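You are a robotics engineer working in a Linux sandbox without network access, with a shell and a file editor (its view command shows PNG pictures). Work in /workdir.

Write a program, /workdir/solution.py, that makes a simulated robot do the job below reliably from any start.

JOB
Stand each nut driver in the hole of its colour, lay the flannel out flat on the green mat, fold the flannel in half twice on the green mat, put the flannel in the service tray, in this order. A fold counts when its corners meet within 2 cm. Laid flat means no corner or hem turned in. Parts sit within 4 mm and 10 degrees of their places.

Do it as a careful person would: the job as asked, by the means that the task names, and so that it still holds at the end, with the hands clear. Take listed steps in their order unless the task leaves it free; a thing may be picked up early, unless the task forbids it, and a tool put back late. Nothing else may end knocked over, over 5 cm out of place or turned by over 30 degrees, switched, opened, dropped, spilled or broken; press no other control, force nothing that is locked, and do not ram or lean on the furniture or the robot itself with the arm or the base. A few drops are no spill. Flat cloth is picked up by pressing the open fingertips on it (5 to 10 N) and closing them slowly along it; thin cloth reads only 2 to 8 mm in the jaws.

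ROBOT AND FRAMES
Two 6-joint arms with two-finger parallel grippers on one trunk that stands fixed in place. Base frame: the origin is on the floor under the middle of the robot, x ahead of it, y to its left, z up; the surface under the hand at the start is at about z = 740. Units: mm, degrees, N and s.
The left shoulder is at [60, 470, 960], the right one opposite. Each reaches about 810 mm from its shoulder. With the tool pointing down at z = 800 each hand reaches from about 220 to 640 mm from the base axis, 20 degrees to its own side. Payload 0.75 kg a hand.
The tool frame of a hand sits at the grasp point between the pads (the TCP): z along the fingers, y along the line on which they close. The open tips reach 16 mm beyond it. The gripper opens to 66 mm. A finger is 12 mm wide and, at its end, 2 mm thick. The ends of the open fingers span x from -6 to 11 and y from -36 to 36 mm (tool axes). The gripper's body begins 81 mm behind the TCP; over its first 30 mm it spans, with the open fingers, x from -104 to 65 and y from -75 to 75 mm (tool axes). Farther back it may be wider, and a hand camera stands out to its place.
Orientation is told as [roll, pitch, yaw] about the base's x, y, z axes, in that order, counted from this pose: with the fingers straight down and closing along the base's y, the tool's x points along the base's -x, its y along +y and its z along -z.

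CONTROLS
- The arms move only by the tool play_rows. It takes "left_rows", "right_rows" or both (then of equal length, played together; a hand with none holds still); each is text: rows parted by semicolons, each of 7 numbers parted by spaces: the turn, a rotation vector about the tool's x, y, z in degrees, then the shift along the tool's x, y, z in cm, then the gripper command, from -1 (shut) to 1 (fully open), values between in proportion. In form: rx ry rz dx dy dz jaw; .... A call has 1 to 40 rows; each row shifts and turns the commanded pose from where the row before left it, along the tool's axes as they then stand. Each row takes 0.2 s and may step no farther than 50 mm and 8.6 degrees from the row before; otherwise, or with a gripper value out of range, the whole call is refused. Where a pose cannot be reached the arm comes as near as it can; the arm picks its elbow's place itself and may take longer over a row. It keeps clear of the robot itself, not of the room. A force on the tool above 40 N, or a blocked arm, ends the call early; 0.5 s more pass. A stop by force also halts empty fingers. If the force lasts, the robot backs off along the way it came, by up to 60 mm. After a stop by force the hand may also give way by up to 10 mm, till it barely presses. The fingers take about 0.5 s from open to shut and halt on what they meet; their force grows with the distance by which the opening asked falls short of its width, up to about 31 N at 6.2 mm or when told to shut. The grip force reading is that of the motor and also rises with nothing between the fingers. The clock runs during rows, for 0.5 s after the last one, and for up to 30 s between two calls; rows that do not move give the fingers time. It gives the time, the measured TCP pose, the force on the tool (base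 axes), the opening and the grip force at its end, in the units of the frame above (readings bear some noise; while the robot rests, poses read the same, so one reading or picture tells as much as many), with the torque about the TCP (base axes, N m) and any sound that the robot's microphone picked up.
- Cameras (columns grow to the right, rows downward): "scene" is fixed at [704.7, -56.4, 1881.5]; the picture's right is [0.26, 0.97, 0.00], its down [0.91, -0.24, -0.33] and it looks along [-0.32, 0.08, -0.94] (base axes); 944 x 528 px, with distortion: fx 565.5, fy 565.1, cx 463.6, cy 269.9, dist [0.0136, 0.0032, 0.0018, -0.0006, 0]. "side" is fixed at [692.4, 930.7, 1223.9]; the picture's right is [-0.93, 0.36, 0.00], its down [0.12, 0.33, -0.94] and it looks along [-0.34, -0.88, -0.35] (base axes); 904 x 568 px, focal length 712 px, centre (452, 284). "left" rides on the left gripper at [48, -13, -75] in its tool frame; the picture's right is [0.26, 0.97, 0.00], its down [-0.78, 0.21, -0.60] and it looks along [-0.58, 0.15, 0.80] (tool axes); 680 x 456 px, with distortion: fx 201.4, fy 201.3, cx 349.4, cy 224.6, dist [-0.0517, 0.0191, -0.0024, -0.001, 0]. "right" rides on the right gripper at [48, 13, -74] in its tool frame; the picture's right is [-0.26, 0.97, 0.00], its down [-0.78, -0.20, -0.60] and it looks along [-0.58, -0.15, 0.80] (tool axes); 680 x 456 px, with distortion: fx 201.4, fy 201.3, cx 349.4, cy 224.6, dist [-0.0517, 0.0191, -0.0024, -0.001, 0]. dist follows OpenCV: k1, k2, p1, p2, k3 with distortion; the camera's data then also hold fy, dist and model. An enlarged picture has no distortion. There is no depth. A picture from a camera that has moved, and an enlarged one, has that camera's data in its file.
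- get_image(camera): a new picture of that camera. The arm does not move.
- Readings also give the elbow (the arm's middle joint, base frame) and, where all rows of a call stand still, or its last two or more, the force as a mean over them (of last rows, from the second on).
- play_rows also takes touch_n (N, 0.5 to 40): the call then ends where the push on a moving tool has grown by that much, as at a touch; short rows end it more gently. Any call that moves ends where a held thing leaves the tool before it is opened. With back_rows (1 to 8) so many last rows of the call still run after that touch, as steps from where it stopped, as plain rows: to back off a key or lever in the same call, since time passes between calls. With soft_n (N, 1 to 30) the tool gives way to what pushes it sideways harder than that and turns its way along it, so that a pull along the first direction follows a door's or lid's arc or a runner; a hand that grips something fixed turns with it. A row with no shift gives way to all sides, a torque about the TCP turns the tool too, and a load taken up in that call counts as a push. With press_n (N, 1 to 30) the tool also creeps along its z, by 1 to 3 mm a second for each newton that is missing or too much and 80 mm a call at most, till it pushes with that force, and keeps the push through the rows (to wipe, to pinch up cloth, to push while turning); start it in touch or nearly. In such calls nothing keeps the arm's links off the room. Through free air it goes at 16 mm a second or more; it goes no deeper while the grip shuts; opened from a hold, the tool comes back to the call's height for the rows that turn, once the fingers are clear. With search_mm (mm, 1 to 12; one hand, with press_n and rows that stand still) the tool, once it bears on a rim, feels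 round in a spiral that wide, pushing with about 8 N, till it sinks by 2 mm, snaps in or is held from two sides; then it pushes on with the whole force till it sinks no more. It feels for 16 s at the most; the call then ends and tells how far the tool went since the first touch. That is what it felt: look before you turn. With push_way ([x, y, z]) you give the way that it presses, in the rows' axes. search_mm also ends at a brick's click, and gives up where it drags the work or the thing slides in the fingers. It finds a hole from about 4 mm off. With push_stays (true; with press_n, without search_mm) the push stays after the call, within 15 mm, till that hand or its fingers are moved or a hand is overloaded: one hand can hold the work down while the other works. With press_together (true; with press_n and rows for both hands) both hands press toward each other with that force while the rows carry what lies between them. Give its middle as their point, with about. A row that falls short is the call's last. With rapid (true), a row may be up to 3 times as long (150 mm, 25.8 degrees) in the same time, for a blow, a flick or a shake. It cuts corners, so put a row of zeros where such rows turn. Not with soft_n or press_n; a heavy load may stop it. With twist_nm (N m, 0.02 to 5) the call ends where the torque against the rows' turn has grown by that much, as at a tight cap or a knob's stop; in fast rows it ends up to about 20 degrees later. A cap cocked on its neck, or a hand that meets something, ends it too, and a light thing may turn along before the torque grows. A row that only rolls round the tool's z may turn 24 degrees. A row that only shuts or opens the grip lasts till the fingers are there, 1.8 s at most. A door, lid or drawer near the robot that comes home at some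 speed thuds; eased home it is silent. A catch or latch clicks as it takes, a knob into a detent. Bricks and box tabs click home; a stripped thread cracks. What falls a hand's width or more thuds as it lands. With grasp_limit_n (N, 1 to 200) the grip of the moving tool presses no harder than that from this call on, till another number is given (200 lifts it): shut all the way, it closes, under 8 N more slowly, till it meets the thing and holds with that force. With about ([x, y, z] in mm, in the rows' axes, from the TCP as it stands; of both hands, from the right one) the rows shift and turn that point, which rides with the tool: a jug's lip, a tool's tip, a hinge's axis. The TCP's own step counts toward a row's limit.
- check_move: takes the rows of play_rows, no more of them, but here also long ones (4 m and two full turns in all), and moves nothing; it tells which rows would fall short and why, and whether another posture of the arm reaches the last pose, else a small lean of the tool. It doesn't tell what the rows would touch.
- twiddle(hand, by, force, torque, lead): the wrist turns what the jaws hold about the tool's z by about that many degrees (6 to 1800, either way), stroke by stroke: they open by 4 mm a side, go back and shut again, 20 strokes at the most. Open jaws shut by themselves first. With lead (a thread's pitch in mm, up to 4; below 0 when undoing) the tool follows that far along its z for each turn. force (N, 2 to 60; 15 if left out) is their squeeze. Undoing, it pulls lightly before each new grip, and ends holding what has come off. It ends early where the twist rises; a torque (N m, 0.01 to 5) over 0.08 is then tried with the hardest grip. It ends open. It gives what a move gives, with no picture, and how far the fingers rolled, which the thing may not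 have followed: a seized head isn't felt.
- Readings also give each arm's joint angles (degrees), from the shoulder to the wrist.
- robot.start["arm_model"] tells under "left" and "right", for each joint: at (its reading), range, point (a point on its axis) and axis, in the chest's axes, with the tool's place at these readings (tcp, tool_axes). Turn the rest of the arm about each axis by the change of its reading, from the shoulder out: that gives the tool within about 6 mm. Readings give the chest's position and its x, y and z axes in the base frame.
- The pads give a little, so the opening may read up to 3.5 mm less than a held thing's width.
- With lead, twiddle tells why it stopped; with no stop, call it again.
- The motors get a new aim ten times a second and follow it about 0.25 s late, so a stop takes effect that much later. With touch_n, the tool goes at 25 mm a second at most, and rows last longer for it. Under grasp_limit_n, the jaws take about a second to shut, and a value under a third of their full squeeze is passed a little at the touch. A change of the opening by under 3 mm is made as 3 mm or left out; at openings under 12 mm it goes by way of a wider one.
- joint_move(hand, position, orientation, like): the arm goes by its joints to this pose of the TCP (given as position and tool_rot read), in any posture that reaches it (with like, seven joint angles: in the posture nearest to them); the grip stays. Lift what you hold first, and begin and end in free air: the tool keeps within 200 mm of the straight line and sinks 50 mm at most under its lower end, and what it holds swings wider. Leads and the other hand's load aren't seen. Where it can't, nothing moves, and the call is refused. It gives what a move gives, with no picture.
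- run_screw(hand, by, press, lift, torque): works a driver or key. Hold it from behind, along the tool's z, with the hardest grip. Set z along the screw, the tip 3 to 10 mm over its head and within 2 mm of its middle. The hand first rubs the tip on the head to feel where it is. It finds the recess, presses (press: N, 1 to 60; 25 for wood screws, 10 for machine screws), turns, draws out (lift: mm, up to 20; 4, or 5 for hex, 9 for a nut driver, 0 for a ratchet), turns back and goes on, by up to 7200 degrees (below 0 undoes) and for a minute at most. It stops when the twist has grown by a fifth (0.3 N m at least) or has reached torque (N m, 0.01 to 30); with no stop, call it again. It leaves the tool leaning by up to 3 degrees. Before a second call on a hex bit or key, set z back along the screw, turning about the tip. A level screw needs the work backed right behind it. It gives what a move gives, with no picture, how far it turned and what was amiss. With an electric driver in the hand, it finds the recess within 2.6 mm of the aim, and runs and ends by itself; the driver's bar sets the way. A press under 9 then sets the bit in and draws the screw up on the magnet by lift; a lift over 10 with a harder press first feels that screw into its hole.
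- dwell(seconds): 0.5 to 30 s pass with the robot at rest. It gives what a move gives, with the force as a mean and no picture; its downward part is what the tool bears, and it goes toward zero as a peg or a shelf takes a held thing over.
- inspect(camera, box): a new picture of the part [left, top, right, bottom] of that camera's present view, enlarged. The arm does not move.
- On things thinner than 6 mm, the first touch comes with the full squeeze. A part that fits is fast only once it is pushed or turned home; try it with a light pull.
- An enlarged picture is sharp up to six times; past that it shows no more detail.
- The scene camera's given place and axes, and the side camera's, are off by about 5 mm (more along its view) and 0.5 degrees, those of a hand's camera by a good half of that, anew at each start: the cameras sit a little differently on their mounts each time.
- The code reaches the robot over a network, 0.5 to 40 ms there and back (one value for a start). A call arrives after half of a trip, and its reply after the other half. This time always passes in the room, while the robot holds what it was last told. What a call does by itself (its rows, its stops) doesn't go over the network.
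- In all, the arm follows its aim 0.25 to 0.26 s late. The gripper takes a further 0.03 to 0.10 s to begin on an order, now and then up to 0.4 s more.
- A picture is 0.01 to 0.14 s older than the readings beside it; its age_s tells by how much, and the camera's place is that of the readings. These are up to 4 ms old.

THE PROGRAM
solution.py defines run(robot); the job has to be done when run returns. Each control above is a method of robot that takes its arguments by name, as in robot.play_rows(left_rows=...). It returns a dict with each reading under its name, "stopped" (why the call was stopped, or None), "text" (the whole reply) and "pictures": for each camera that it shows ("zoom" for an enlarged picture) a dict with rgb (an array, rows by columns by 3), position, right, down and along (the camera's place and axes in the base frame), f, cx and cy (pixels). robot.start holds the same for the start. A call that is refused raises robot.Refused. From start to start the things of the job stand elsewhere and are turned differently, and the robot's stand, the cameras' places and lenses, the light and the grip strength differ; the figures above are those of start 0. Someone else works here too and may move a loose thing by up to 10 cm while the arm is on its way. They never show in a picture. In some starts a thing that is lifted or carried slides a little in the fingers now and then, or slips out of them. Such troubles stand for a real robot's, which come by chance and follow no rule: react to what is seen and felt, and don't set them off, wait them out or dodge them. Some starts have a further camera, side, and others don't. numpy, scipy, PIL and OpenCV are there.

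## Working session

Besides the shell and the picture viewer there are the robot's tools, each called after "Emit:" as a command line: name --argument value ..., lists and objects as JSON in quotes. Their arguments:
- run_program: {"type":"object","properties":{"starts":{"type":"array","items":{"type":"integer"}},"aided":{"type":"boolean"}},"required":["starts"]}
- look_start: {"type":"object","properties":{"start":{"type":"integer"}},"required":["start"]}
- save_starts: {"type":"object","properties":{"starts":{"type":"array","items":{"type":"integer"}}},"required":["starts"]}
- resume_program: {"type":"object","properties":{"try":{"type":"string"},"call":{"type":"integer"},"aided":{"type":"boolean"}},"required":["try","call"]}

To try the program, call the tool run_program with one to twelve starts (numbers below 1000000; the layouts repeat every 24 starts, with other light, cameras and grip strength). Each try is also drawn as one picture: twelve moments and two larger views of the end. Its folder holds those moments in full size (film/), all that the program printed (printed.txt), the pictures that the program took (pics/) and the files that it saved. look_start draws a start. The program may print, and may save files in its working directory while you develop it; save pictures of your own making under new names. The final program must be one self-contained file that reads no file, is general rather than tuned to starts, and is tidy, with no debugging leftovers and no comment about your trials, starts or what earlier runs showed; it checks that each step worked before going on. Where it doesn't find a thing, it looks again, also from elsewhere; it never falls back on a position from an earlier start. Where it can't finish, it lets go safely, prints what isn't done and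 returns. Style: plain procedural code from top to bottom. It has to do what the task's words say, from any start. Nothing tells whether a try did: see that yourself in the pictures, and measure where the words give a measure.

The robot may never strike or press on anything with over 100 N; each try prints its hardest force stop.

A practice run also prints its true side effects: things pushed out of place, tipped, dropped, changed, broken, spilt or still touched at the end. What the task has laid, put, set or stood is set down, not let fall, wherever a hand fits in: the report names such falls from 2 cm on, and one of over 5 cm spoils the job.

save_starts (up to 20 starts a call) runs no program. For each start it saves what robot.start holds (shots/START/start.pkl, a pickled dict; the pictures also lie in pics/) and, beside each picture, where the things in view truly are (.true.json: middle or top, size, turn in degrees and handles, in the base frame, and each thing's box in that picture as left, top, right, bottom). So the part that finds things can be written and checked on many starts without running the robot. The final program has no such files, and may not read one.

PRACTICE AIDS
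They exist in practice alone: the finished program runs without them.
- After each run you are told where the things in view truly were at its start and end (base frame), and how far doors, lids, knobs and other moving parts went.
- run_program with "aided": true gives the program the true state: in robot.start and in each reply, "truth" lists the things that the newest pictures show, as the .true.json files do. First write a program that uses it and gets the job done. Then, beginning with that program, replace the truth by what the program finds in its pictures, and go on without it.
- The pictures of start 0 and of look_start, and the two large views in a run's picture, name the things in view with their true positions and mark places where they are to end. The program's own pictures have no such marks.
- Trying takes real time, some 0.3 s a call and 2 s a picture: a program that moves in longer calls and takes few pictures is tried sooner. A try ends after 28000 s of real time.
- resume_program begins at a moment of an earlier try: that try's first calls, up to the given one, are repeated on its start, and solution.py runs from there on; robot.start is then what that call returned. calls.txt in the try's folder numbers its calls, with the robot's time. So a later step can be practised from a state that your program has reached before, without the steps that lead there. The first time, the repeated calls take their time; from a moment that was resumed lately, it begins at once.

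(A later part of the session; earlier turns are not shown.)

```bash
cd /workdir; cat src/j_cloth_moves.py src/k_spreading.py
```

```text
# ---------------------------------------------------------------- handling the flannel

PINCH_OPENING, SWEEP_OPENING, HANDS_APART = 38.0, 44.0, 235.0


class Mishap(Trouble):
    """The flannel was missed or lost, and has to be looked at afresh."""


def reaching(hand, place, twist, least=0):
    """The posture at a place with the fingers leaning outward no more than is needed, or None."""
    for lean in range(least, 100, 2):
        axes = tool_axes(bearing(hand, place), lean) @ about_z(-twist)
        for q in postures(hand, place, axes, TIP, 1):
            if q[2] > 36 and abs(q[3]) < 90:
                return q
    return None


def reach_at(hand, height):
    """How far from its shoulder a hand can carry the flannel at a height above the mat."""
    for radius in range(min(810, int(700 + height)), 500, -5):
        if reaching(hand, at_height(SHOULDER[hand][:2] + [radius, 0], TABLE_Z + height), 0) is not None:
            break
    return radius - 5.0


def yaw_of(hand):
    """Where the hand would face if its lean away from the shoulder were taken out."""
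    place, axes = aimed_at(hand)
    side = at_height(across(direction(bearing(hand, place))), 0)
    return bearing(hand, place) + np.degrees(np.arctan2(side @ -axes[:, 0], side @ axes[:, 1]))


def holds_cloth(hand):
    return 0.7 < width(hand) < 25


def carry(paths):
    """Follow paths with the flannel. The fingers hardly feel it, so only the next look tells whether it was lost."""
    for _ in range(4):
        stopped = follow(paths)
        if not stopped or all(np.abs(path[-1] - S.reading[hand]).max() < 4 for hand, path in paths.items()):
            return
        if "left the tool" not in stopped:
            break
        done = np.argmin(sum(length(np.array(path) - S.reading[hand]) for hand, path in paths.items()))
        paths = {hand: path[done + 1:] or path[-1:] for hand, path in paths.items()}
        for hand in paths:
            anchor(hand)
    raise Mishap(stopped)


def glide(stations, yaws=None, step=26.0):
    """Carry the flannel through stations, each with a place for every hand, leaning as the reach needs."""
    routes = {hand: np.array([aimed_at(hand)[0]] + [station[hand] for station in stations]) for hand in stations[0]}
    run = np.r_[0, np.cumsum(np.max([length(np.diff(places, axis=0)) for places in routes.values()], 0) + 1e-6)]
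    first = {hand: yaw_of(hand) for hand in routes}
    spin = {hand: wrap(yaws[hand] - first[hand]) if yaws else 0.0 for hand in routes}
    count = int(max(run[-1] / step, *(abs(angle) / 7 for angle in spin.values()))) + 1
    paths = {}
    for hand, places in routes.items():
        q, paths[hand] = S.goal[hand], []
        for share in np.arange(1, count + 1) / count:
            place = np.array([np.interp(share * run[-1], run, places[:, i]) for i in range(3)])
            twist = np.clip(first[hand] + share * spin[hand] - bearing(hand, place), -150, 150)
            ideal, axes = reaching(hand, place, twist), tool_pose(hand, q)[1]
            turn = np.zeros(3) if ideal is None else turn_of(axes.T @ tool_pose(hand, ideal)[1])
            q = solve_near(hand, place, axes @ turned(turn * min(1.0, 14.0 / (length(turn) + 1e-9))), q)
            paths[hand].append(q)
    carry(paths)


def above_mat(place, height):
    return at_height(place, TABLE_Z + height)


def abreast(left, span, height, way=None):
    """A station with the left hand over a place and the right hand a span from it, by default along the mat."""
    way = S.mat[2] - 90 if way is None else way
    return {"left": above_mat(left, height), "right": above_mat(left[:2] + span * direction(way), height)}


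def span_of(where=now_at):
    return length(where("left")[0] - where("right")[0])


def hang_up(left, height, yaws):
    """Raise the flannel that both hands hold, till it hangs between them along the mat."""
    start, gap = aimed_at("left")[0], aimed_at("right")[0] - aimed_at("left")[0]
    span, way = max(length(gap) - 20, HANDS_APART), heading(gap)
    glide([abreast(start[:2] + share ** 2 * (left - start[:2]), span, 60 + np.sqrt(share) * (height - 60),
                   way + share * wrap(S.mat[2] - 90 - way)) for share in (0.1, 0.3, 0.5, 0.75, 1)], yaws)


def stretch():
    """Part the hands till the flannel holds them back; returns the span at which it is just straight."""
    left = aimed_at("left")[0]
    slack = np.clip(span_of(aimed_at) - span_of(), -4, 4)
    while span_of(aimed_at) - span_of() < slack + 8:
        if span_of() > LONG_SIDE + 45:
            raise Mishap("the flannel does not hang between the hands")
        glide([abreast(left, span_of(aimed_at) + 13, left[2] - TABLE_Z)])
    log("SPAN", span_of()); snap()  # DEV
    return span_of()


def tipped(axes, toward, angle):
    """These axes, turned so that the fingertips point more toward a heading."""
    return turned(angle * at_height(direction(toward - 90), 0)) @ axes


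def low_pose(hand, spots, yaw, toward=0.0, tilt=0.0, ground=TABLE_Z, least=0):
    """The least lean with which the fingertips can touch the ground at these spots, or None."""
    outward = 1 if abs(wrap(yaw - bearing(hand, spots[0]))) <= 90 else -1
    for lean in range(least, 50, 4):
        axes = tipped(tool_axes(yaw, outward * lean), toward, tilt)
        options = [[q for q in postures(hand, at_height(spot, ground - 6), axes, TIP, 1)
                    if q[2] > 34 and abs(q[3]) < 100 and headroom(hand, q, ground=TABLE_Z - 20) > 0] for spot in spots]
        if all(options):
            return SimpleNamespace(hand=hand, spot=spots[0], yaw=yaw, lean=lean, axes=axes, posture=options[0][0])
    return None


def facing(hand, place, line_heading):
    """Of the two ways along a line, the one that leads away from the shoulder."""
    return bearing(hand, place) + wrap(line_heading - bearing(hand, place), 180)


def plan_pinch(hand, cloth, target, shun=()):
    """Where and how both fingers can press on the cloth nearest to a target; None if out of reach."""
    grid = target + np.stack(np.mgrid[-60:61:2, -60:61:2], -1).reshape(-1, 2)
    grid = grid[within(S.mat, (-MAT_HALF, MAT_HALF), grid, -3)]
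    feet = np.array([[x, y] for x in (-5, 5) for y in (-PINCH_OPENING / 2 - 1.5, PINCH_OPENING / 2 + 1.5)])
    plans = []
    for turn in np.arange(-90, 90, 7.5) if len(grid) else []:
        yaw = bearing(hand, target) + turn
        cramped = value_at(cloth, cloth.depth, grid[:, None] + from_frame(np.array([0, 0, yaw]), feet)).min(1) < 4
        plan = not cramped.all() and low_pose(hand, [grid[np.argmin(length(grid - target) + 1000 * cramped)]], yaw)
        if plan and arms_apart(hand, plan.posture) > 38:
            plan.cost = length(plan.spot - target) + 0.25 * plan.lean + 0.04 * abs(turn)
            plan.cost += sum(max(0.0, 20 - 0.5 * abs(wrap(yaw - failed, 180))) for failed in shun)
            plans.append(plan)
    return min(plans, key=lambda plan: plan.cost, default=None)


def plan_sweep(hand, edge, inward, yaw=None, least=0, tilt=5.0, opening=SWEEP_OPENING):
    """How one finger, on the mat before an edge, can sweep all layers up against the other; None if out of reach."""
    spots = [edge + inset * direction(inward) for inset in (opening / 2 - 6, opening - 6)]
    plan = low_pose(hand, spots, facing(hand, edge, inward + 90) if yaw is None else yaw, inward, tilt, least=least)
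    if plan:
        plan.inward, plan.opening = inward, opening
    return plan


def hover(plans, cloth, opening, top):
    """Bring the open fingers over their spots; returns whether the flannel still lies as it was seen."""
    for plan in plans:
        travel(plan.hand, line(plan.hand, plan.posture, above_mat(plan.spot, top + 20))[-1], opening, TABLE_Z + top + 80)
    settle([plan.hand for plan in plans], 2.0)
    return lies_as_before(cloth)


def close_on_cloth(plans, paths, openings, regrips=0):
    """Shut the fingers while they press on the mat and follow their paths, and lift them; returns whether that went through.

    The grip stays weak where the last bit of the order is left out; only opening a little cures that.
    """
    down = list(unit(sum(plan.axes.T @ -UP for plan in plans)))
    if follow(paths, openings, press_n=getattr(S, 'press', 7.0), push_way=down):
        log("CLOSE STOPPED")  # DEV
        let_go(list(paths), openings[0])
        return False
    for _ in range(regrips):
        weak = [hand for hand in paths if S.last[hand + "_grasp_force"] < 12 and width(hand) < 5]
        if weak:
            follow({hand: [S.goal[hand]] * 4 for hand in weak}, [10, 0, 0, 0], press_n=4.0, push_way=down)
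    log("GRIP", [(plan.hand, int(plan.yaw), plan.lean, plan.spot, now_at(plan.hand)[0], width(plan.hand)) for plan in plans])  # DEV
    draw_off({hand: 38 * UP for hand in paths}, 9)
    for hand in paths:
        anchor(hand)
    log("HELD", "sweep" if hasattr(plans[0], "inward") else "pinch", [(width(hand), int(S.last[hand + "_grasp_force"])) for hand in paths])  # DEV
    return True


def pinch(plan, cloth, top):
    """Pinch up a ridge of the top layer; returns whether that worked."""
    if not hover([plan], cloth, PINCH_OPENING, top):
        return False
    move(plan.hand, above_mat(plan.spot, 2), plan.axes, step=7)
    openings = PINCH_OPENING * np.r_[1, np.linspace(1, 0, 6), 0]
    return close_on_cloth([plan], {plan.hand: [S.goal[plan.hand]] * 8}, openings) and holds_cloth(plan.hand)


def sweep(plans, cloth):
    """Take an edge, with all its layers, between the fingers; returns whether it lay where it was seen, and they shut."""
    opening, paths = plans[0].opening, {}
    shares = np.r_[0, 0, np.linspace(0, 0.7, 8), 1, 1, 1, 1]
    if not hover(plans, cloth, opening, 20.0):
        return False
    follow({plan.hand: line(plan.hand, S.goal[plan.hand], above_mat(plan.spot, 4), count=6) for plan in plans})
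    for plan in plans:
        q, paths[plan.hand] = S.goal[plan.hand], []
        for share in shares:
            place = above_mat(plan.spot + share * opening / 2 * direction(plan.inward), 4)
            q = solve_near(plan.hand, place, tipped(plan.axes, plan.inward, 6.0 * share ** 1.5), q)
            paths[plan.hand].append(q)
    return close_on_cloth(plans, paths, opening * (1 - shares), 3)


def draw_off(shifts, step):
    follow({hand: line(hand, S.goal[hand], aimed_at(hand)[0] + shift, step=step) for hand, shift in shifts.items()})


def slide(cloth, spots, shift, turn=0.0):
    """Press both fingertips on the flannel at the first spot in reach, slide it along the mat, and then turn it."""
    spots = np.array(spots)[value_at(cloth, cloth.depth, spots) > 42]
    plans = (low_pose(hand, [spot, spot + shift], bearing(hand, spot + shift) - turn / 2) for spot in spots for hand in HANDS[::-1])
    plan = next(filter(None, plans), None)
    log("slide", shift, turn, plan and (plan.hand, plan.spot, plan.lean))  # DEV
    if plan and hover([plan], cloth, FULLY_OPEN, 25.0):
        hand, end = plan.hand, above_mat(plan.spot + shift + 6 * unit(shift), 4)
        move(hand, above_mat(plan.spot, 4), step=7)
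        path = [S.goal[hand]] * 3 + line(hand, S.goal[hand], end, step=8)
        for angle in np.linspace(0, turn, int(abs(turn) / 6) + 1)[1:]:
            path.append(solve_near(hand, end, about_z(angle) @ plan.axes, path[-1]))
        follow({hand: path}, press_n=3.0, push_way=list(plan.axes.T @ -UP))
        draw_off({hand: 60 * UP}, 12)


def let_go(hands, opening=30.0):
    """Open the fingers where they are and draw them up out of the cloth."""
    set_opening(hands, opening)
    draw_off({hand: 60 * UP for hand in hands}, 15)


def lead_edge(ends, way, height, tilt, least=0, hands=HANDS):
    """Lead a held edge to these places, the hands tipped forward along a heading as far as their reach allows."""
    poses = {}
    for hand, end in zip(hands, ends):
        yaw = yaw_of(hand) + wrap(way + 90 - yaw_of(hand), 180)
        options = (low_pose(hand, [end[:2]], yaw, way + 180, less, TABLE_Z + height + 2, least) for less in range(tilt, -41, -5))
        pose = next(filter(None, options), None)
        poses[hand] = (above_mat(end, height), pose.axes if pose else None)
        log("lead edge", hand, end, height, pose and pose.lean, pose and pose.axes[:, 2] * 10)  # DEV
    count = max(len(line(hand, S.goal[hand], *poses[hand], step=14)) for hand in hands)
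    carry({hand: line(hand, S.goal[hand], *poses[hand], count=count) for hand in hands})


def leave_edge(hands=HANDS):
    """Open the fingers while they rise, so that the edge springs flat."""
    follow({hand: line(hand, S.goal[hand], aimed_at(hand)[0] + 12 * UP, count=5) for hand in hands}, [12, 24, 40, 56, 64])
    draw_off({hand: 30 * UP for hand in hands}, 12)


def put_down():
    """After a mishap, lower whatever may still hang in the fingers on to the mat and let it go."""
    hands = [hand for hand in HANDS if S.opening[hand] == 0]
    spots = from_frame(S.mat, np.linspace([-40, 0], [-150, 190], 20))
    for _ in range(2):
        try:
            for hand in hands:
                anchor(hand)
            if hands and max(aimed_at(hand)[0][2] for hand in hands) > TABLE_Z + 70:
                spot = spots[np.argmax(distance_from(hands[0], spots) < 730)]
                if len(hands) == 2:
                    spot = from_frame(S.mat, np.maximum(to_frame(S.mat, spot), [-200, HANDS_APART / 2]))
                stations = (abreast(spot, HANDS_APART * (len(hands) - 1), height) for height in (300, 60))
                glide([{hand: station[hand] for hand in hands} for station in stations])
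            break
        except Mishap:
            continue
    let_go(hands or HANDS)


# ---------------------------------------------------------------- spreading the flannel
# Hung from a corner, the flannel has a stretch of its far hem level, next to the far end of a long edge.
# Stretched between these two, it hangs flat, with the other long edge free.

HANGING_Z = 1390.0
HANG = SHORT_SIDE - 24  # from the fingertips down to the free edge, held by a long edge
FLAP = 27.0  # how far a held edge lies beyond the fingertips when it is put down


def take_corner(cloth):
    """With the right hand, pinch the flannel where it looks most like a true corner."""
    failed = []
    for _ in range(5):
        plans = []
        for corner in cloth.corners + [SimpleNamespace(place=cloth.middle, likeness=-0.5)]:
            plan = plan_pinch("right", cloth, corner.place, failed)
            if plan:
                plans.append((corner.likeness + length(corner.place - cloth.middle) / 800 - plan.cost / 100, plan))
        if not plans:
            break
        log("take worth %.2f cost %.0f" % (max(w for w, _ in plans), max(plans, key=lambda rated: rated[0])[1].cost))  # DEV
        plan = max(plans, key=lambda rated: rated[0])[1]
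        if pinch(plan, cloth, 75.0 if cloth.share < 0.35 else 35.0):
            return
        let_go(["right"])
        cloth, failed = look_at_cloth(), failed + [plan.yaw]
    raise Mishap("the right hand could not pinch the flannel")


def hanging_spot():
    """A spot well inside the mat over which both hands can work."""
    local = np.stack(np.mgrid[-110:1:10, -110:201:10], -1).reshape(-1, 2)
    spots = from_frame(S.mat, local)
    return spots[np.argmin(distance_from("right", spots) + 3 * (distance_from("left", spots) - 720).clip(0)
                           + 2 * (330 - spots[:, 0]).clip(0) + (local - [-20, 0]) ** 2 @ [0.01, 0.004])]


def pointing(hand, place, lean, twist):
    """The posture at a place with the fingers leaning away from the shoulder, or None."""
    options = postures(hand, place, tool_axes(bearing(hand, place), lean) @ about_z(-twist), TIP, 1)
    return next((q for q in options if abs(q[3]) < 90 and q[2] > 28), None)


def roll_to(hand, angle):
    """Turn the wrist's last joint, and let the flannel come to rest."""
    q = np.r_[S.goal[hand][:5], angle]
    carry({hand: list(np.linspace(S.goal[hand], q, int(abs(angle - S.goal[hand][5]) / 8) + 2)) + [q] * 4})


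def sight_hem(stands, steepest):
    """Look from both stands of the left hand for the best spot on a level hem; None unless it is seen twice."""
    top, cameras, found = now_at("right")[0], [take_picture("left")], None
    facing = bearing("left", top)
    for _ in range(4):
        stands.reverse()
        follow({"left": line("left", S.goal["left"], *tool_pose("left", stands[0], TIP), step=20) + [stands[0]]})
        cameras.append(take_picture("left"))
        spots = [spot for spot in hem_spots(sorted(cameras[-2:], key=lambda camera: camera["position"][2]), top, facing)
                 if spot.slope < steepest and abs(spot.slant) < 35 and spot.contrast > 0.4 and 285 < spot.depth < 395]
        before, found = found, min(spots, key=lambda spot: spot.depth + spot.slope + 0.2 * abs(spot.slant), default=None)
        if found is None:
            return None
        log("hem", found.place, "depth %.0f slope %.0f slant %.0f contrast %.1f" % (found.depth, found.slope, found.slant, found.contrast))  # DEV
        if before and min(length(spot.place - before.place) for spot in spots) < 5:
            return found
    return None


def grip_hem(spot):
    """From below, get the left hand's fingers round a hanging hem and shut them; returns whether they hold it."""
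    forward = at_height(direction(bearing("left", spot.place)), 0)
    options = (pointing("left", spot.place + 8 * (forward + UP), lean, 90) for lean in range(135, 109, -5))
    q = next((q for q in options if q is not None), None)
    if q is None:
        return False
    place, axes = tool_pose("left", q, TIP)
    before = line("left", q, place - 65 * axes[:, 2])[-1]
    follow({"left": swing("left", S.goal["left"], before)}, 44.0)
    settle(["left"], 2.0)
    move("left", place, axes, step=14)
    set_opening(["left"], 0.0, 3)
    move("left", place - 45 * forward, step=14)
    log("HELD hem", holds_cloth("left"), width("left"), "lean %.0f" % np.degrees(np.arccos(-axes[2, 2]))); snap(); take_picture("left")  # DEV
    return holds_cloth("left")


def catch_hem():
    """Hang the flannel from the right hand and turn it till the left hand can take its level hem."""
    spot = hanging_spot()
    top, facing = at_height(spot, HANGING_Z), bearing("left", spot)
    roll = 160.0 * np.sign(S.goal["right"][5])
    glide([{"right": above_mat(aimed_at("right")[0], 200)}, {"right": top}], {"right": bearing("right", spot) - 0.9 * roll})
    stands = [pointing("left", at_height(spot - 200 * direction(facing), HANGING_Z - depth), 97, 0) for depth in (400, 350)]
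    travel("left", stands[0], FULLY_OPEN, 930)
    settle(["left"], 4.0)
    for turn, share in enumerate(np.r_[1:-1.1:-0.25, -0.6:1.1:0.4]):
        roll_to("right", share * roll)
        hem = sight_hem(stands, 12 if turn < 9 else 22)
        if hem and grip_hem(hem):
            return True
        if hem:
            move("left", aimed_at("left")[0] - at_height(50 * direction(facing), 30), opening=FULLY_OPEN)
            follow({"left": swing("left", S.goal["left"], stands[0])})
    snap()  # DEV
    return False


def trail_out():
    """Draw the flannel that hangs from the right hand along the mat, so that its lowest corner lies bare."""
    park(["left"], mat_corners(10))
    start, end = from_frame(S.mat, [[-20, 130], [-40, -170]])
    start = end + unit(start - end) * min(300, 300 - (distance_from("right", start) - 640))
    glide([{"right": above_mat(start, 500)}, {"right": above_mat(0.8 * start + 0.2 * end, 420)}, {"right": above_mat(end, 130)}])
    let_go(["right"])


def farthest_left(height, side):
    """How far along the mat the left hand can carry the flannel at a height."""
    xs = np.arange(-200.0, 241.0, 4.0)
    reached = distance_from("left", from_frame(S.mat, np.c_[xs, np.full(len(xs), side)])) < reach_at("left", height)
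    return xs[reached].max(initial=xs[0])


def home_corner():
    """Where on the mat the flannel's near left corner is to lie: the nearer the left shoulder, the farther the mat is."""
    far = distance_from("left", S.mat)
    return np.array([max(np.interp(far, [700, 860], [-168, -186]), 250 - S.mat[0]), np.interp(far, [720, 860], [196, 222])])


def lay_away(span, side, height=HANG + 14):
    """Lay the flannel that hangs roughly by a long edge down away from the robot, so that its free edge lies nearest."""
    start = max(230 - S.mat[0], -205)
    while farthest_left(110, side) < start + 225:
        side += 5
    run = min(290.0, farthest_left(110, side) - start)
    station = lambda x, height: abreast(from_frame(S.mat, [start + x, side]), span, height)
    glide([station(10, height + 40), station(0, height)])
    set_opening(HANDS, 0.0, 4)
    glide([station(200, height - 100)], step=36)
    glide([station(run, 110)], step=18)
    let_go(HANDS)


def open_up(cloth):
    """Get a long edge of the flannel to lie on the near side of the mat."""
    take_corner(cloth)
    if not catch_hem():
        return trail_out()
    end = abreast(from_frame(S.mat, [-100, home_corner()[1] - 35]), 290, 390)
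    halfway = {hand: (aimed_at(hand)[0] + end[hand]) / 2 for hand in HANDS}
    halfway["right"] += 60 * unit(halfway["right"] - halfway["left"])
    glide([halfway, end])
    span = stretch() - 6
    lay_away(span, home_corner()[1] - 18 + min(span - 382, 0), HANG - 11)


def plan_hem_grip(hand, grip):
    plans = (plan_sweep(hand, grip.place, grip.inward, tilt=tilt) for tilt in (5.0, 1.0))
    return to_frame(S.mat, grip.place)[0] > 9 - MAT_HALF[0] and next(filter(None, plans), None)


def take_near_side(cloth):
    """Slide the ends of the near side to where the hands can take them, and take them; returns the grips and their plans."""
    for _ in range(5):
        grips = near_grips(cloth)
        if not grips:
            break
        plans = [plan_hem_grip(hand, grips[hand]) for hand in HANDS]
        if all(plans) and sweep(plans, cloth):
            return grips, plans
        if not all(plans):
            hand = HANDS[bool(plans[0])]
            place = to_frame(S.mat, grips[hand].place)
            goal = [max(280 - S.mat[0], -175), home_corner()[1] - grips[hand].beyond if hand == "left" else place[1]]
            inward = unit(cloth.middle - grips[hand].place)
            slide(cloth, grips[hand].place + np.arange(40, 200, 5)[:, None] * inward, from_frame(S.mat, goal) - grips[hand].place)
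        cloth = look_at_cloth()
    raise Mishap("the near side of the flannel is out of reach")


def lift_edge(cloth):
    """Take the near side by its ends and stretch it in the air along the mat; returns the span, and where the left hand is."""
    grips, plans = take_near_side(cloth)
    side = home_corner()[1] - grips["left"].beyond
    hang_up(from_frame(S.mat, [-90, side]), HANG + 50, {plan.hand: S.mat[2] + plan.yaw - plan.inward for plan in plans})
    return stretch(), side


def fling(stroke):
    """Draw the hanging flannel back, swing it forward, and lower it just as its free edge has swung farthest."""
    course = [(share * stroke, 0) for share in [0.33, 0.78] + [1] * 10 + [0.5]] + [(0, 5), (0, 45), (25, 75), (50, 100)]
    back = at_height(direction(S.mat[2] + 180), 0)
    carry({hand: [line(hand, S.goal[hand], aimed_at(hand)[0] + x * back - drop * UP)[-1] for x, drop in course] for hand in HANDS})


def lay_out(span, side):
    """Lay the flannel that hangs by a long edge flat toward the robot. Where the left arm is too short, it is swung out."""
    near = home_corner()[0] + FLAP
    station = lambda x, height: abreast(from_frame(S.mat, [x, side]), span, height)
    wanted = near + HANG + 25
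    far = min(wanted, farthest_left(HANG + 10, side))
    glide([station(far, HANG + 30)])
    log("deficit", wanted - far)  # DEV
    if wanted - far > 12:
        fling(min(2.2 * (wanted - far), 95))
    else:
        glide([station(far - 5, HANG + 12), station(far - 45, HANG - 20)], step=18)
    glide([station(near + 55, 62)], step=18)
    lead_edge(station(near, 0).values(), S.mat[2] + 180, 19, 20)
    leave_edge()


def spread_flannel(folded):
    """Get the flannel flat on the mat, a long edge toward the robot; returns how it lies."""
    layings = []
    for _ in range(30):
        cloth = look_at_cloth()
        save_state("round%d" % S.count)  # DEV
        if lies_flat(cloth):
            return cloth
        if S.last["t"] > getattr(S, "limit", 1e9): break  # DEV
        try:
            grips = near_grips(cloth)
            log("GRIPS", [(g.place, int(g.inward), int(g.beyond)) for g in grips.values()], grips and side_is_straight(cloth, grips))  # DEV
            if len(layings) < 6 and not folded and grips and side_is_straight(cloth, grips):
                # A hem that is turned under comes out only when it hangs free, so the edges take turns.
                whole = length(grips["left"].place - grips["right"].place) > LONG_SIDE - 77
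                layings.append(lay_out if whole and layings[-1:] != [lay_out] else lay_away)
                log("DO", layings[-1].__name__)  # DEV
                layings[-1](*lift_edge(cloth))
            else:
                layings, folded = [], False
                log("DO open_up")  # DEV
                open_up(cloth)
        except Mishap as mishap:
            log("MISHAP", mishap)  # DEV
            put_down()
    raise Trouble("the flannel could not be laid flat")
```

```bash
cd /workdir; cat src/h_cloth_sight.py src/l_folding.py
```

```text
# ---------------------------------------------------------------- seeing the flannel

LONG_SIDE, SHORT_SIDE, HEM, CLOTH_CELL = 392.0, 335.0, 17.0, 1.5


def cloth_in(camera, centre, half, z):
    """The flannel in a top view: its mask, its outline and where its red stripes are, or None."""
    view, places, valid = top_view(camera, centre, half, z, CLOTH_CELL)
    warmth = (view[..., 0] - view[..., 2]) / (view.sum(-1) + 20)
    on_mat = within(S.mat, (-MAT_HALF, MAT_HALF), places, -4)
    in_tray = within(S.tray, TRAY_OUTSIDE, places, 12)
    yellow = (view[..., 1] - view[..., 2]) / (view.sum(-1) + 20)
    sure = valid & (warmth > 0.18) & (yellow > 0.15)
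    if sure.sum() < 500:
        return None
    usual, usual_yellow = np.median(warmth[sure]), np.median(yellow[sure])
    stripes = (warmth > 0.9 * usual) & (tint(view)[..., 0] > np.median(tint(view)[sure, 0]) + 0.28)
    mask = np.where(on_mat, warmth > 0.45 * usual, (yellow > 0.68 * usual_yellow) & (warmth > 0.7 * usual)
                    | stripes & ~in_tray) & valid
    mask = cv2.morphologyEx(mask.astype(np.uint8), cv2.MORPH_OPEN, np.ones((3, 3), np.uint8))
    mask = cv2.morphologyEx(mask, cv2.MORPH_CLOSE, cv2.getStructuringElement(cv2.MORPH_ELLIPSE, (7, 7)))
    contour = max(cv2.findContours(mask, cv2.RETR_EXTERNAL, cv2.CHAIN_APPROX_NONE)[0], key=cv2.contourArea, default=None)
    if contour is None or cv2.contourArea(contour) * CLOTH_CELL ** 2 < 6000:
        return None
    mask = cv2.drawContours(np.zeros_like(mask), [contour], 0, 1, -1)
    outline = ndimage.gaussian_filter1d(places[contour[:, 0, 1], contour[:, 0, 0]], 1.0, 0, mode="wrap")
    ground = (mask == 0) & ((view[..., 1] > 1.12 * view[..., 0]) | (warmth > 0.06) & ~on_mat)
    cloth = SimpleNamespace(view=view, ground=ground, centre=centre, origin=places[0, 0], mask=mask.astype(np.float32), outline=evenly(outline, 2.0),
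                            depth=cv2.distanceTransform(mask, cv2.DIST_L2, 5) * CLOTH_CELL - CLOTH_CELL / 2,
                            stripes=(stripes & (mask > 0)).astype(np.float32),
                            share=mask.sum() * CLOTH_CELL ** 2 / (LONG_SIDE * SHORT_SIDE), middle=places[mask > 0].mean(0))
    cloth.corners = sharp_corners(cloth)
    return cloth


def value_at(cloth, layer, places):
    places = np.asarray(places, float)
    cells = ((places[..., :2] - cloth.origin) / CLOTH_CELL)[..., ::-1]
    return sample(layer, cells.reshape(-1, 1, 2)).reshape(places.shape[:-1])


def evenly(outline, step):
    """A closed outline with its points evenly spaced, going anticlockwise."""
    closed = np.vstack([outline, outline[:1]])
    if np.sum(closed[:-1, 0] * closed[1:, 1] - closed[1:, 0] * closed[:-1, 1]) < 0:
        closed = closed[::-1]
    run = np.r_[0, np.cumsum(length(np.diff(closed, axis=0)))]
    return np.stack([np.interp(np.arange(0, run[-1], step), run, closed[:, i]) for i in (0, 1)], -1)


def sharp_corners(cloth):
    """The points of the outline that jut out, each matched with the looks of a true corner."""
    outline = cloth.outline
    ahead, behind = (unit(np.roll(outline, shift, 0) - outline) for shift in (-12, 12))
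    angles = np.degrees(np.arctan2(ahead[:, 0] * behind[:, 1] - ahead[:, 1] * behind[:, 0], np.sum(ahead * behind, 1))) % 360
    peaks = np.flatnonzero((angles == ndimage.minimum_filter1d(angles, 17, mode="wrap")) & (angles < 145))
    return [match_corner(cloth, outline[i], heading(ahead[i]) + angles[i] / 2, angles[i]) for i in peaks]


def match_corner(cloth, place, inward, angle):
    """Fit two square edges, with a stripe beside the short one; `long` is the long one's heading."""
    steps = np.arange(4.0, 35.0, 5.0)
    row = lambda offset: np.stack([np.full(len(steps), offset), steps], -1)
    inside, outside = (np.vstack([row(offset), row(offset)[:, ::-1]]) for offset in (3.0, -3.0))
    places = place + np.stack(np.mgrid[-6:7:1.5, -6:7:1.5], -1).reshape(-1, 1, 2)
    best = SimpleNamespace(place=place, inward=inward, angle=angle, long=inward, likeness=0.0)
    for turn in np.arange(-20, 21, 4):
        for side in (-1, 1):
            axes = np.array([direction(inward + turn + 45 * side), direction(inward + turn - 45 * side)])
            seen = lambda layer, points: value_at(cloth, layer, places + points @ axes).mean(1)
            stripe = np.max([seen(cloth.stripes, row(offset)) for offset in HEM + np.array([-3, 0, 3])], 0)
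            likeness = (seen(cloth.mask, inside) * (1 - seen(cloth.mask, outside))) ** 2 * (0.3 + 0.7 * stripe)
            if likeness.max() > max(best.likeness, 0.2):
                fitted = places[likeness > likeness.max() - 0.02, 0].mean(0)
                best = SimpleNamespace(place=fitted, inward=inward + turn, angle=angle, long=inward + turn + 45 * side,
                                       likeness=likeness.max())
    return best


def near_grips(cloth):
    """For each hand, the outermost spot where the side that faces the robot runs straight across the stripes."""
    slopes = np.gradient(ndimage.gaussian_filter(cloth.stripes, 1.5))
    along = S.mat[2] - 90 + wrap(np.angle(np.sum((slopes[0] + 1j * slopes[1]) ** 2), True) / 2 - S.mat[2] + 90, 180)
    chords = np.roll(cloth.outline, -7, 0) - cloth.outline
    before, after = np.roll(unit(chords), 7, 0), unit(chords)
    local = to_frame(np.array([0, 0, along]), cloth.outline)
    allowed = np.full(len(local), 24.0)
    for corner in cloth.corners:
        if corner.likeness > 0.6 and abs(wrap(corner.long - along, 180)) < 40:
            allowed[length(cloth.outline - corner.place) < 24] = 42.0
    straight = np.minimum(before @ direction(along), after @ direction(along)) > np.cos(np.radians(allowed))
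    if abs(wrap(along - S.mat[2] + 90)) > 40 or straight.sum() < 80:
        return {}
    spots = np.flatnonzero(straight & (np.abs(local[:, 1] - np.median(local[straight, 1])) < 20 + allowed))
    grips = {}
    for hand, sign, inset in zip(HANDS, (-1, 1), (4, 7)):
        i = (spots[np.argmax(sign * local[spots, 0])] - sign * inset) % len(local)
        inner = cloth.outline[(i - 18 * sign) % len(local)]
        beyond = np.max(sign * (local[local[:, 1] < local[i, 1] + 70, 0] - local[i, 0]))
        grips[hand] = SimpleNamespace(place=cloth.outline[i], index=i, beyond=beyond,
                                      inward=wrap(heading(sign * (cloth.outline[i] - inner)) + 90))
    return grips


def side_is_straight(cloth, grips):
    """Whether the flannel lies broad, and its outline runs fairly straight from one grip to the other."""
    left, right = grips["left"], grips["right"]
    arc = np.roll(cloth.outline, -left.index, 0)[:(right.index - left.index) % len(cloth.outline) + 1]
    chord = right.place - left.place
    return cloth.share > 0.42 and length(chord) > 235 and np.abs((arc - left.place) @ across(unit(chord))).max() < 28


def sides_of(corners):
    return length(np.roll(corners, -1, 0) - corners)


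def outermost(cloth, way):
    """The corner of the outline that lies farthest along a heading."""
    place = cloth.outline[np.argmax(cloth.outline @ direction(way))]
    seen = min(cloth.corners, key=lambda corner: length(corner.place - place), default=None)
    return seen.place if seen and seen.likeness > 0.6 and length(seen.place - place) < 6 else place


def four_corners(cloth):
    """The corners of an oblong outline, anticlockwise from the one nearest the mat's near left."""
    sides = np.roll(cloth.outline, -10, 0) - cloth.outline
    turn = np.angle(np.sum(np.exp(4j * (np.arctan2(sides[:, 1], sides[:, 0]) - np.radians(S.mat[2])))), True) / 4
    return np.array([outermost(cloth, S.mat[2] + turn + way) for way in (135, 225, 315, 45)])


def lies_flat(cloth):
    """Whether the flannel lies on the mat with a long edge toward the robot, and no corner or hem turned in."""
    corners = four_corners(cloth)
    lack = np.tile([LONG_SIDE, SHORT_SIDE], 2) - sides_of(corners)
    dent = max(cv2.pointPolygonTest(corners.astype(np.float32), tuple(point), True) for point in cloth.outline)
    likeness = [max((each.likeness for each in cloth.corners if length(each.place - corner) < 6), default=0) for corner in corners]
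    log("flat?", lack, "dent %.1f" % dent, np.array(likeness) * 10, "share %.3f" % cloth.share, "off %.0f" % (np.abs(to_frame(S.mat, corners)) - MAT_HALF).max())  # DEV
    return min(likeness) > 0.55 and lack.max() < 20 and dent < 16 and cloth.share > 0.98 and \
        within(S.mat, (-MAT_HALF, MAT_HALF), corners, 8).all()


def cloth_on_table(middle=None):
    """The flannel as seen from above, in a field round the mat or round another middle."""
    middle = S.mat[:2] if middle is None else middle
    return cloth_in(take_close_up("scene", mat_corners(90) + at_height(middle - S.mat[:2], 0)), middle, MAT_HALF + 130, TABLE_Z + 3)


def look_at_cloth(hands=HANDS, middle=None):
    """Move these hands out of the way and look at the flannel from above."""
    park(hands, mat_corners(10) if middle is None else np.vstack([mat_corners(10), tray_corners()]))
    cloth = cloth_on_table(middle)
    describe(cloth)  # DEV
    if cloth is None:
        raise Trouble("the flannel is not to be seen")
    return cloth


def lies_as_before(cloth):
    """Whether no part of the flannel has come on to ground that was bare."""
    now = cloth_on_table(cloth.centre)
    bare = ndimage.binary_erosion(cloth.ground, iterations=5)
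    if now is not None and np.sum(now.mask[bare]) * CLOTH_CELL ** 2 >= 900: log("MOVED", np.sum(now.mask[bare]) * CLOTH_CELL ** 2)  # DEV
    return now is not None and np.sum(now.mask[bare]) * CLOTH_CELL ** 2 < 900


# ---------------------------------------------------------------- folding the flannel
# Each fold: the length of the edge that is carried over, the depth of the result, how far from the
# corners the hands take hold, how far they lean apart, and how far to the right they put the edge down.

FIRST_FOLD = SimpleNamespace(size=LONG_SIDE, depth=165.0, insets=np.array([[24.0], [-24.0]]), lean=0, aside=4.0)
SECOND_FOLD = SimpleNamespace(size=165.0, depth=193.0, insets=np.array([[28.0], [-18.0]]), lean=32, aside=0.0)
PATS = ((26, 24), (9, 32), (9, 9))  # how far from a corner, along both its edges


def far_edge(way, size):
    """The left and the right corner of the edge that lies farthest along a heading."""
    cloth = cloth_on_table()
    describe(cloth)  # DEV
    corners = cloth and np.array([outermost(cloth, way + side) for side in (45, -45)])
    if cloth is None or abs(length(corners[1] - corners[0]) - size) > 22:
        raise Mishap("the far edge of the flannel is not to be seen")
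    return corners


def take_near_edge(cloth, fold):
    """Take the edge that faces the robot by both its ends, the hands facing each other."""
    for attempt in range(3):
        near_left, near_right, far_right, far_left = four_corners(cloth)
        way = heading(far_left + far_right - near_left - near_right)
        edges = [near_left, near_right] + fold.insets * unit(near_right - near_left)
        plans = [plan_sweep(hand, edge, way, way + turn, fold.lean + 4 * attempt)
                 for hand, edge, turn in zip(HANDS, edges, (-90, 90))]
        if not all(plans):
            break
        if sweep(plans, cloth):
            tipsnap(half=60)  # DEV
            return
        cloth = look_at_cloth()
    raise Mishap("the near edge could not be taken")


def draw_near(fold):
    """Raise the held edge over the near side of the mat till the far edge is in reach; returns that edge's corners."""
    held, wanted = np.array([aimed_at(hand)[0][:2] for hand in HANDS]), fold.depth - 195
    side = min(to_frame(S.mat, held[0])[1], 185.0)
    reached = lambda x, tilt: low_pose("left", [from_frame(S.mat, [x - FLAP, side])], S.mat[2] - 90,
                                       S.mat[2] + 180, tilt, TABLE_Z + 20, fold.lean)
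    while side < 196 and not reached(wanted, 5):
        side += 4
    while wanted > fold.depth - 239 and not reached(wanted, -10):
        wanted -= 4
    ends = from_frame(S.mat, [max(-205, 205 - S.mat[0]), side] - np.array([[0, 0], [0, length(held[1] - held[0])]]))
    height = fold.depth - 26
    lead_edge((held + ends) / 2, S.mat[2], 0.6 * height, 0, fold.lean)
    for _ in range(4):
        lead_edge(ends, S.mat[2], height, 0, fold.lean)
        corners = far_edge(S.mat[2], fold.size)
        beyond = to_frame(S.mat, corners)[:, 0].min() - wanted
        log("beyond", beyond, height)  # DEV
        if beyond < 10:
            break
        height += beyond
    return corners


def pat_down(cloth, way, least):
    """Pat the two corners that lie farthest along a heading, so that the creases of the grips lie flat."""
    paths = {}
    for hand, side in zip(HANDS, (-90, 90)):
        corner = outermost(cloth, way - side / 2)
        spots = [corner - back * direction(way) + inset * direction(way + side) for back, inset in PATS]
        path = [reaching(hand, above_mat(spots[1], -4), 0, least)]
        if path[0] is not None:
            for spot in spots:
                for height in (36, 36, 24, 12, 3, -4, -4, -4, 10, 24, 36):
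                    path += line(hand, path[-1], above_mat(spot, height), count=1)
            travel(hand, path[1], 0.0, TABLE_Z + 100)
            paths[hand] = path[1:] + line(hand, path[-1], above_mat(spots[-1], 70), count=2)
    if paths:
        settle(list(paths), 2.0)
        follow(paths)


def depths_of(cloth, corners, way):
    """At both corners of the far edge, how far it is back to the fold; None if too much of that is hidden."""
    lanes, steps = np.linspace(0.08, 0.92, 22), np.arange(-30.0, 270.0)
    starts, back = corners[0] + lanes[:, None] * (corners[1] - corners[0]), -direction(way)
    inside = value_at(cloth, cloth.mask, starts[:, None] + steps[:, None] * back) > 0.5
    ends = np.stack([steps[inside.argmax(1)], steps[::-1][inside[:, ::-1].argmax(1)]], -1)
    beyond = starts[:, None] + (ends + [-7, 7])[..., None] * back
    seen = (value_at(cloth, cloth.ground.astype(np.float32), beyond) > 0.5).all(1) & inside.any(1)
    if seen.sum() < 4:
        return None
    eye = camera_at("scene")["position"]
    depths = np.ptp(ends, axis=1) + 1 - 5 * np.abs((eye[:2] - beyond[:, 1]) @ back) / (eye[2] - TABLE_Z)
    log("DEPTHS", np.where(seen, depths, 0).round().astype(int))  # DEV
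    return np.polyval(np.polyfit(lanes[seen], depths[seen], int(np.ptp(lanes[seen]) > 0.35)), [0.08, 0.92])


def lay_over(fold):
    """Lead the held edge over to the far one; returns the heading of that move.

    How much cloth the fingers hold varies, so the fold is rolled to its place by sight while the edge is still high.
    """
    span, corners, flaps = span_of(aimed_at), draw_near(fold), np.full((2, 1), FLAP + 6)

    def lead(short, height, tilt):
        way = heading(corners[1] - corners[0]) + 90
        ends = corners.mean(0) + (fold.insets.mean() + fold.aside + np.array([[-span], [span]]) / 2) * direction(way - 90)
        lead_edge(ends - (flaps + short) * direction(way), way, height, tilt, fold.lean)
        return way

    for short, height in ((fold.depth - 30, fold.depth - 22), (90, 110)):
        corners = far_edge(lead(short, height, 0), fold.size)
    for _ in range(3):
        way, cloth = lead(42, 66, 10), cloth_on_table()
        describe(cloth)  # DEV
        depths = cloth and depths_of(cloth, corners, way)
        log("ROLL", depths, flaps.ravel()); gaps("high", way, fold)  # DEV
        if depths is None or depths.max() < fold.depth + 2:
            break
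        flaps = np.maximum(flaps - np.clip(1.8 * (depths[:, None] - fold.depth), 0, 16), 4)
    lead(10, 30, 20)
    return lead(0, 19, 20)


def fold_over(cloth, fold):
    """Carry the near edge over to the far one; returns how the flannel then lies."""
    take_near_edge(cloth, fold)
    way = lay_over(fold)
    gaps("lowered", way, fold)  # DEV
    leave_edge()
    cloth = look_at_cloth()
    gaps("released", way, fold)  # DEV
    pat_down(cloth, way, fold.lean)
    cloth = look_at_cloth()
    gaps("patted", way, fold); log("SIDES", sides_of(four_corners(cloth))); corner_snaps(cloth, way, fold); save_state("fold%d" % (1 + (fold is SECOND_FOLD)))  # DEV
    if not is_folded(cloth, way, fold):
        raise Mishap("the corners of a fold do not meet")
    return cloth


def is_folded(cloth, way, fold):
    """Whether the outline is as small as it can only be where the corners meet."""
    corners = np.array([outermost(cloth, way + side) for side in (135, 225, 315, 45)])
    sides, depths = sides_of(corners), depths_of(cloth, corners[:1:-1], way)
    log("FOLDED?", sides, depths, "share %.3f" % cloth.share)  # DEV
    return depths is not None and depths.max() < fold.depth + 16 and np.abs(sides - [fold.size, fold.depth] * 2).max() < 24


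def strip_axis(strip):
    """The middle of a strip's left or near end, and the heading from there to its other end."""
    corners = four_corners(strip)
    middles = (corners + np.roll(corners, -1, 0)) / 2
    axes = np.roll(middles, 2, 0) - middles
    side = np.argmax(length(axes) + 10 * unit(axes) @ direction(S.mat[2] - 45))
    return middles[side], heading(axes[side])


def turn_strip(strip, pivot=75.0, lever=215.0):
    """Press on the once folded flannel with both hands, and swing its right end away from the robot."""
    last = from_frame(S.mat, [max(-183, 235 - S.mat[0]) + pivot, min(125, -40 - S.mat[1])])
    wanted = S.mat[2]
    while distance_from("right", last + lever * direction(wanted)) > 700:
        wanted -= 3
    for _ in range(3):
        end, way = strip_axis(strip)
        first, turn = end + pivot * direction(way), wrap(wanted - way)
        log("turn", first, last, way, turn)  # DEV
        if abs(turn) < 14 and length(last - first) < 40:
            break
        paths, shares = {hand: [] for hand in HANDS}, np.linspace(0, 1, int(max(abs(turn) / 3.3, length(last - first) / 10)) + 2)
        for share in shares:
            spot = first + share * (last - first) + np.sin(np.pi * share) * turn / 3.6 * direction(S.mat[2] - 35)
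            places = spot, spot + (lever + 8 * min(1, 8 * share)) * direction(way + share * turn)
            for hand, place in zip(HANDS, places):
                q = reaching(hand, above_mat(place, -10), 0.8 * turn * (share - 0.5), 24)
                if q is None:
                    raise Mishap("the folded flannel is out of reach")
                paths[hand].append(line(hand, q, above_mat(place, 2))[-1])
        for hand in HANDS:
            travel(hand, line(hand, paths[hand][0], tool_pose(hand, paths[hand][0], TIP)[0] + 30 * UP)[-1], 0.0, TABLE_Z + 100)
        settle(HANDS, 2.5)
        if lies_as_before(strip):
            follow({hand: line(hand, S.goal[hand], *tool_pose(hand, paths[hand][0], TIP), count=4) for hand in HANDS})
            follow({hand: paths[hand][:1] * 3 + paths[hand] for hand in HANDS}, press_n=3.0)
            draw_off({hand: 60 * UP for hand in HANDS}, 12)
        strip = look_at_cloth()
        gaps("turned", S.mat[2] + 90, FIRST_FOLD); log("TURNED", to_frame(S.mat, four_corners(strip)).astype(int).tolist()); save_state("turned")  # DEV
    return strip


def fold_flannel():
    """Lay the flannel flat and fold it twice; where a fold goes wrong, begin afresh."""
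    for attempt in range(6):
        cloth = spread_flannel(attempt > 0)
        save_state("flat")  # DEV
        try:
            return fold_over(turn_strip(fold_over(cloth, FIRST_FOLD)), SECOND_FOLD)
        except Mishap as mishap:
            log("MISHAP fold", mishap)  # DEV
            put_down()
    raise Trouble("the folds did not meet")
```

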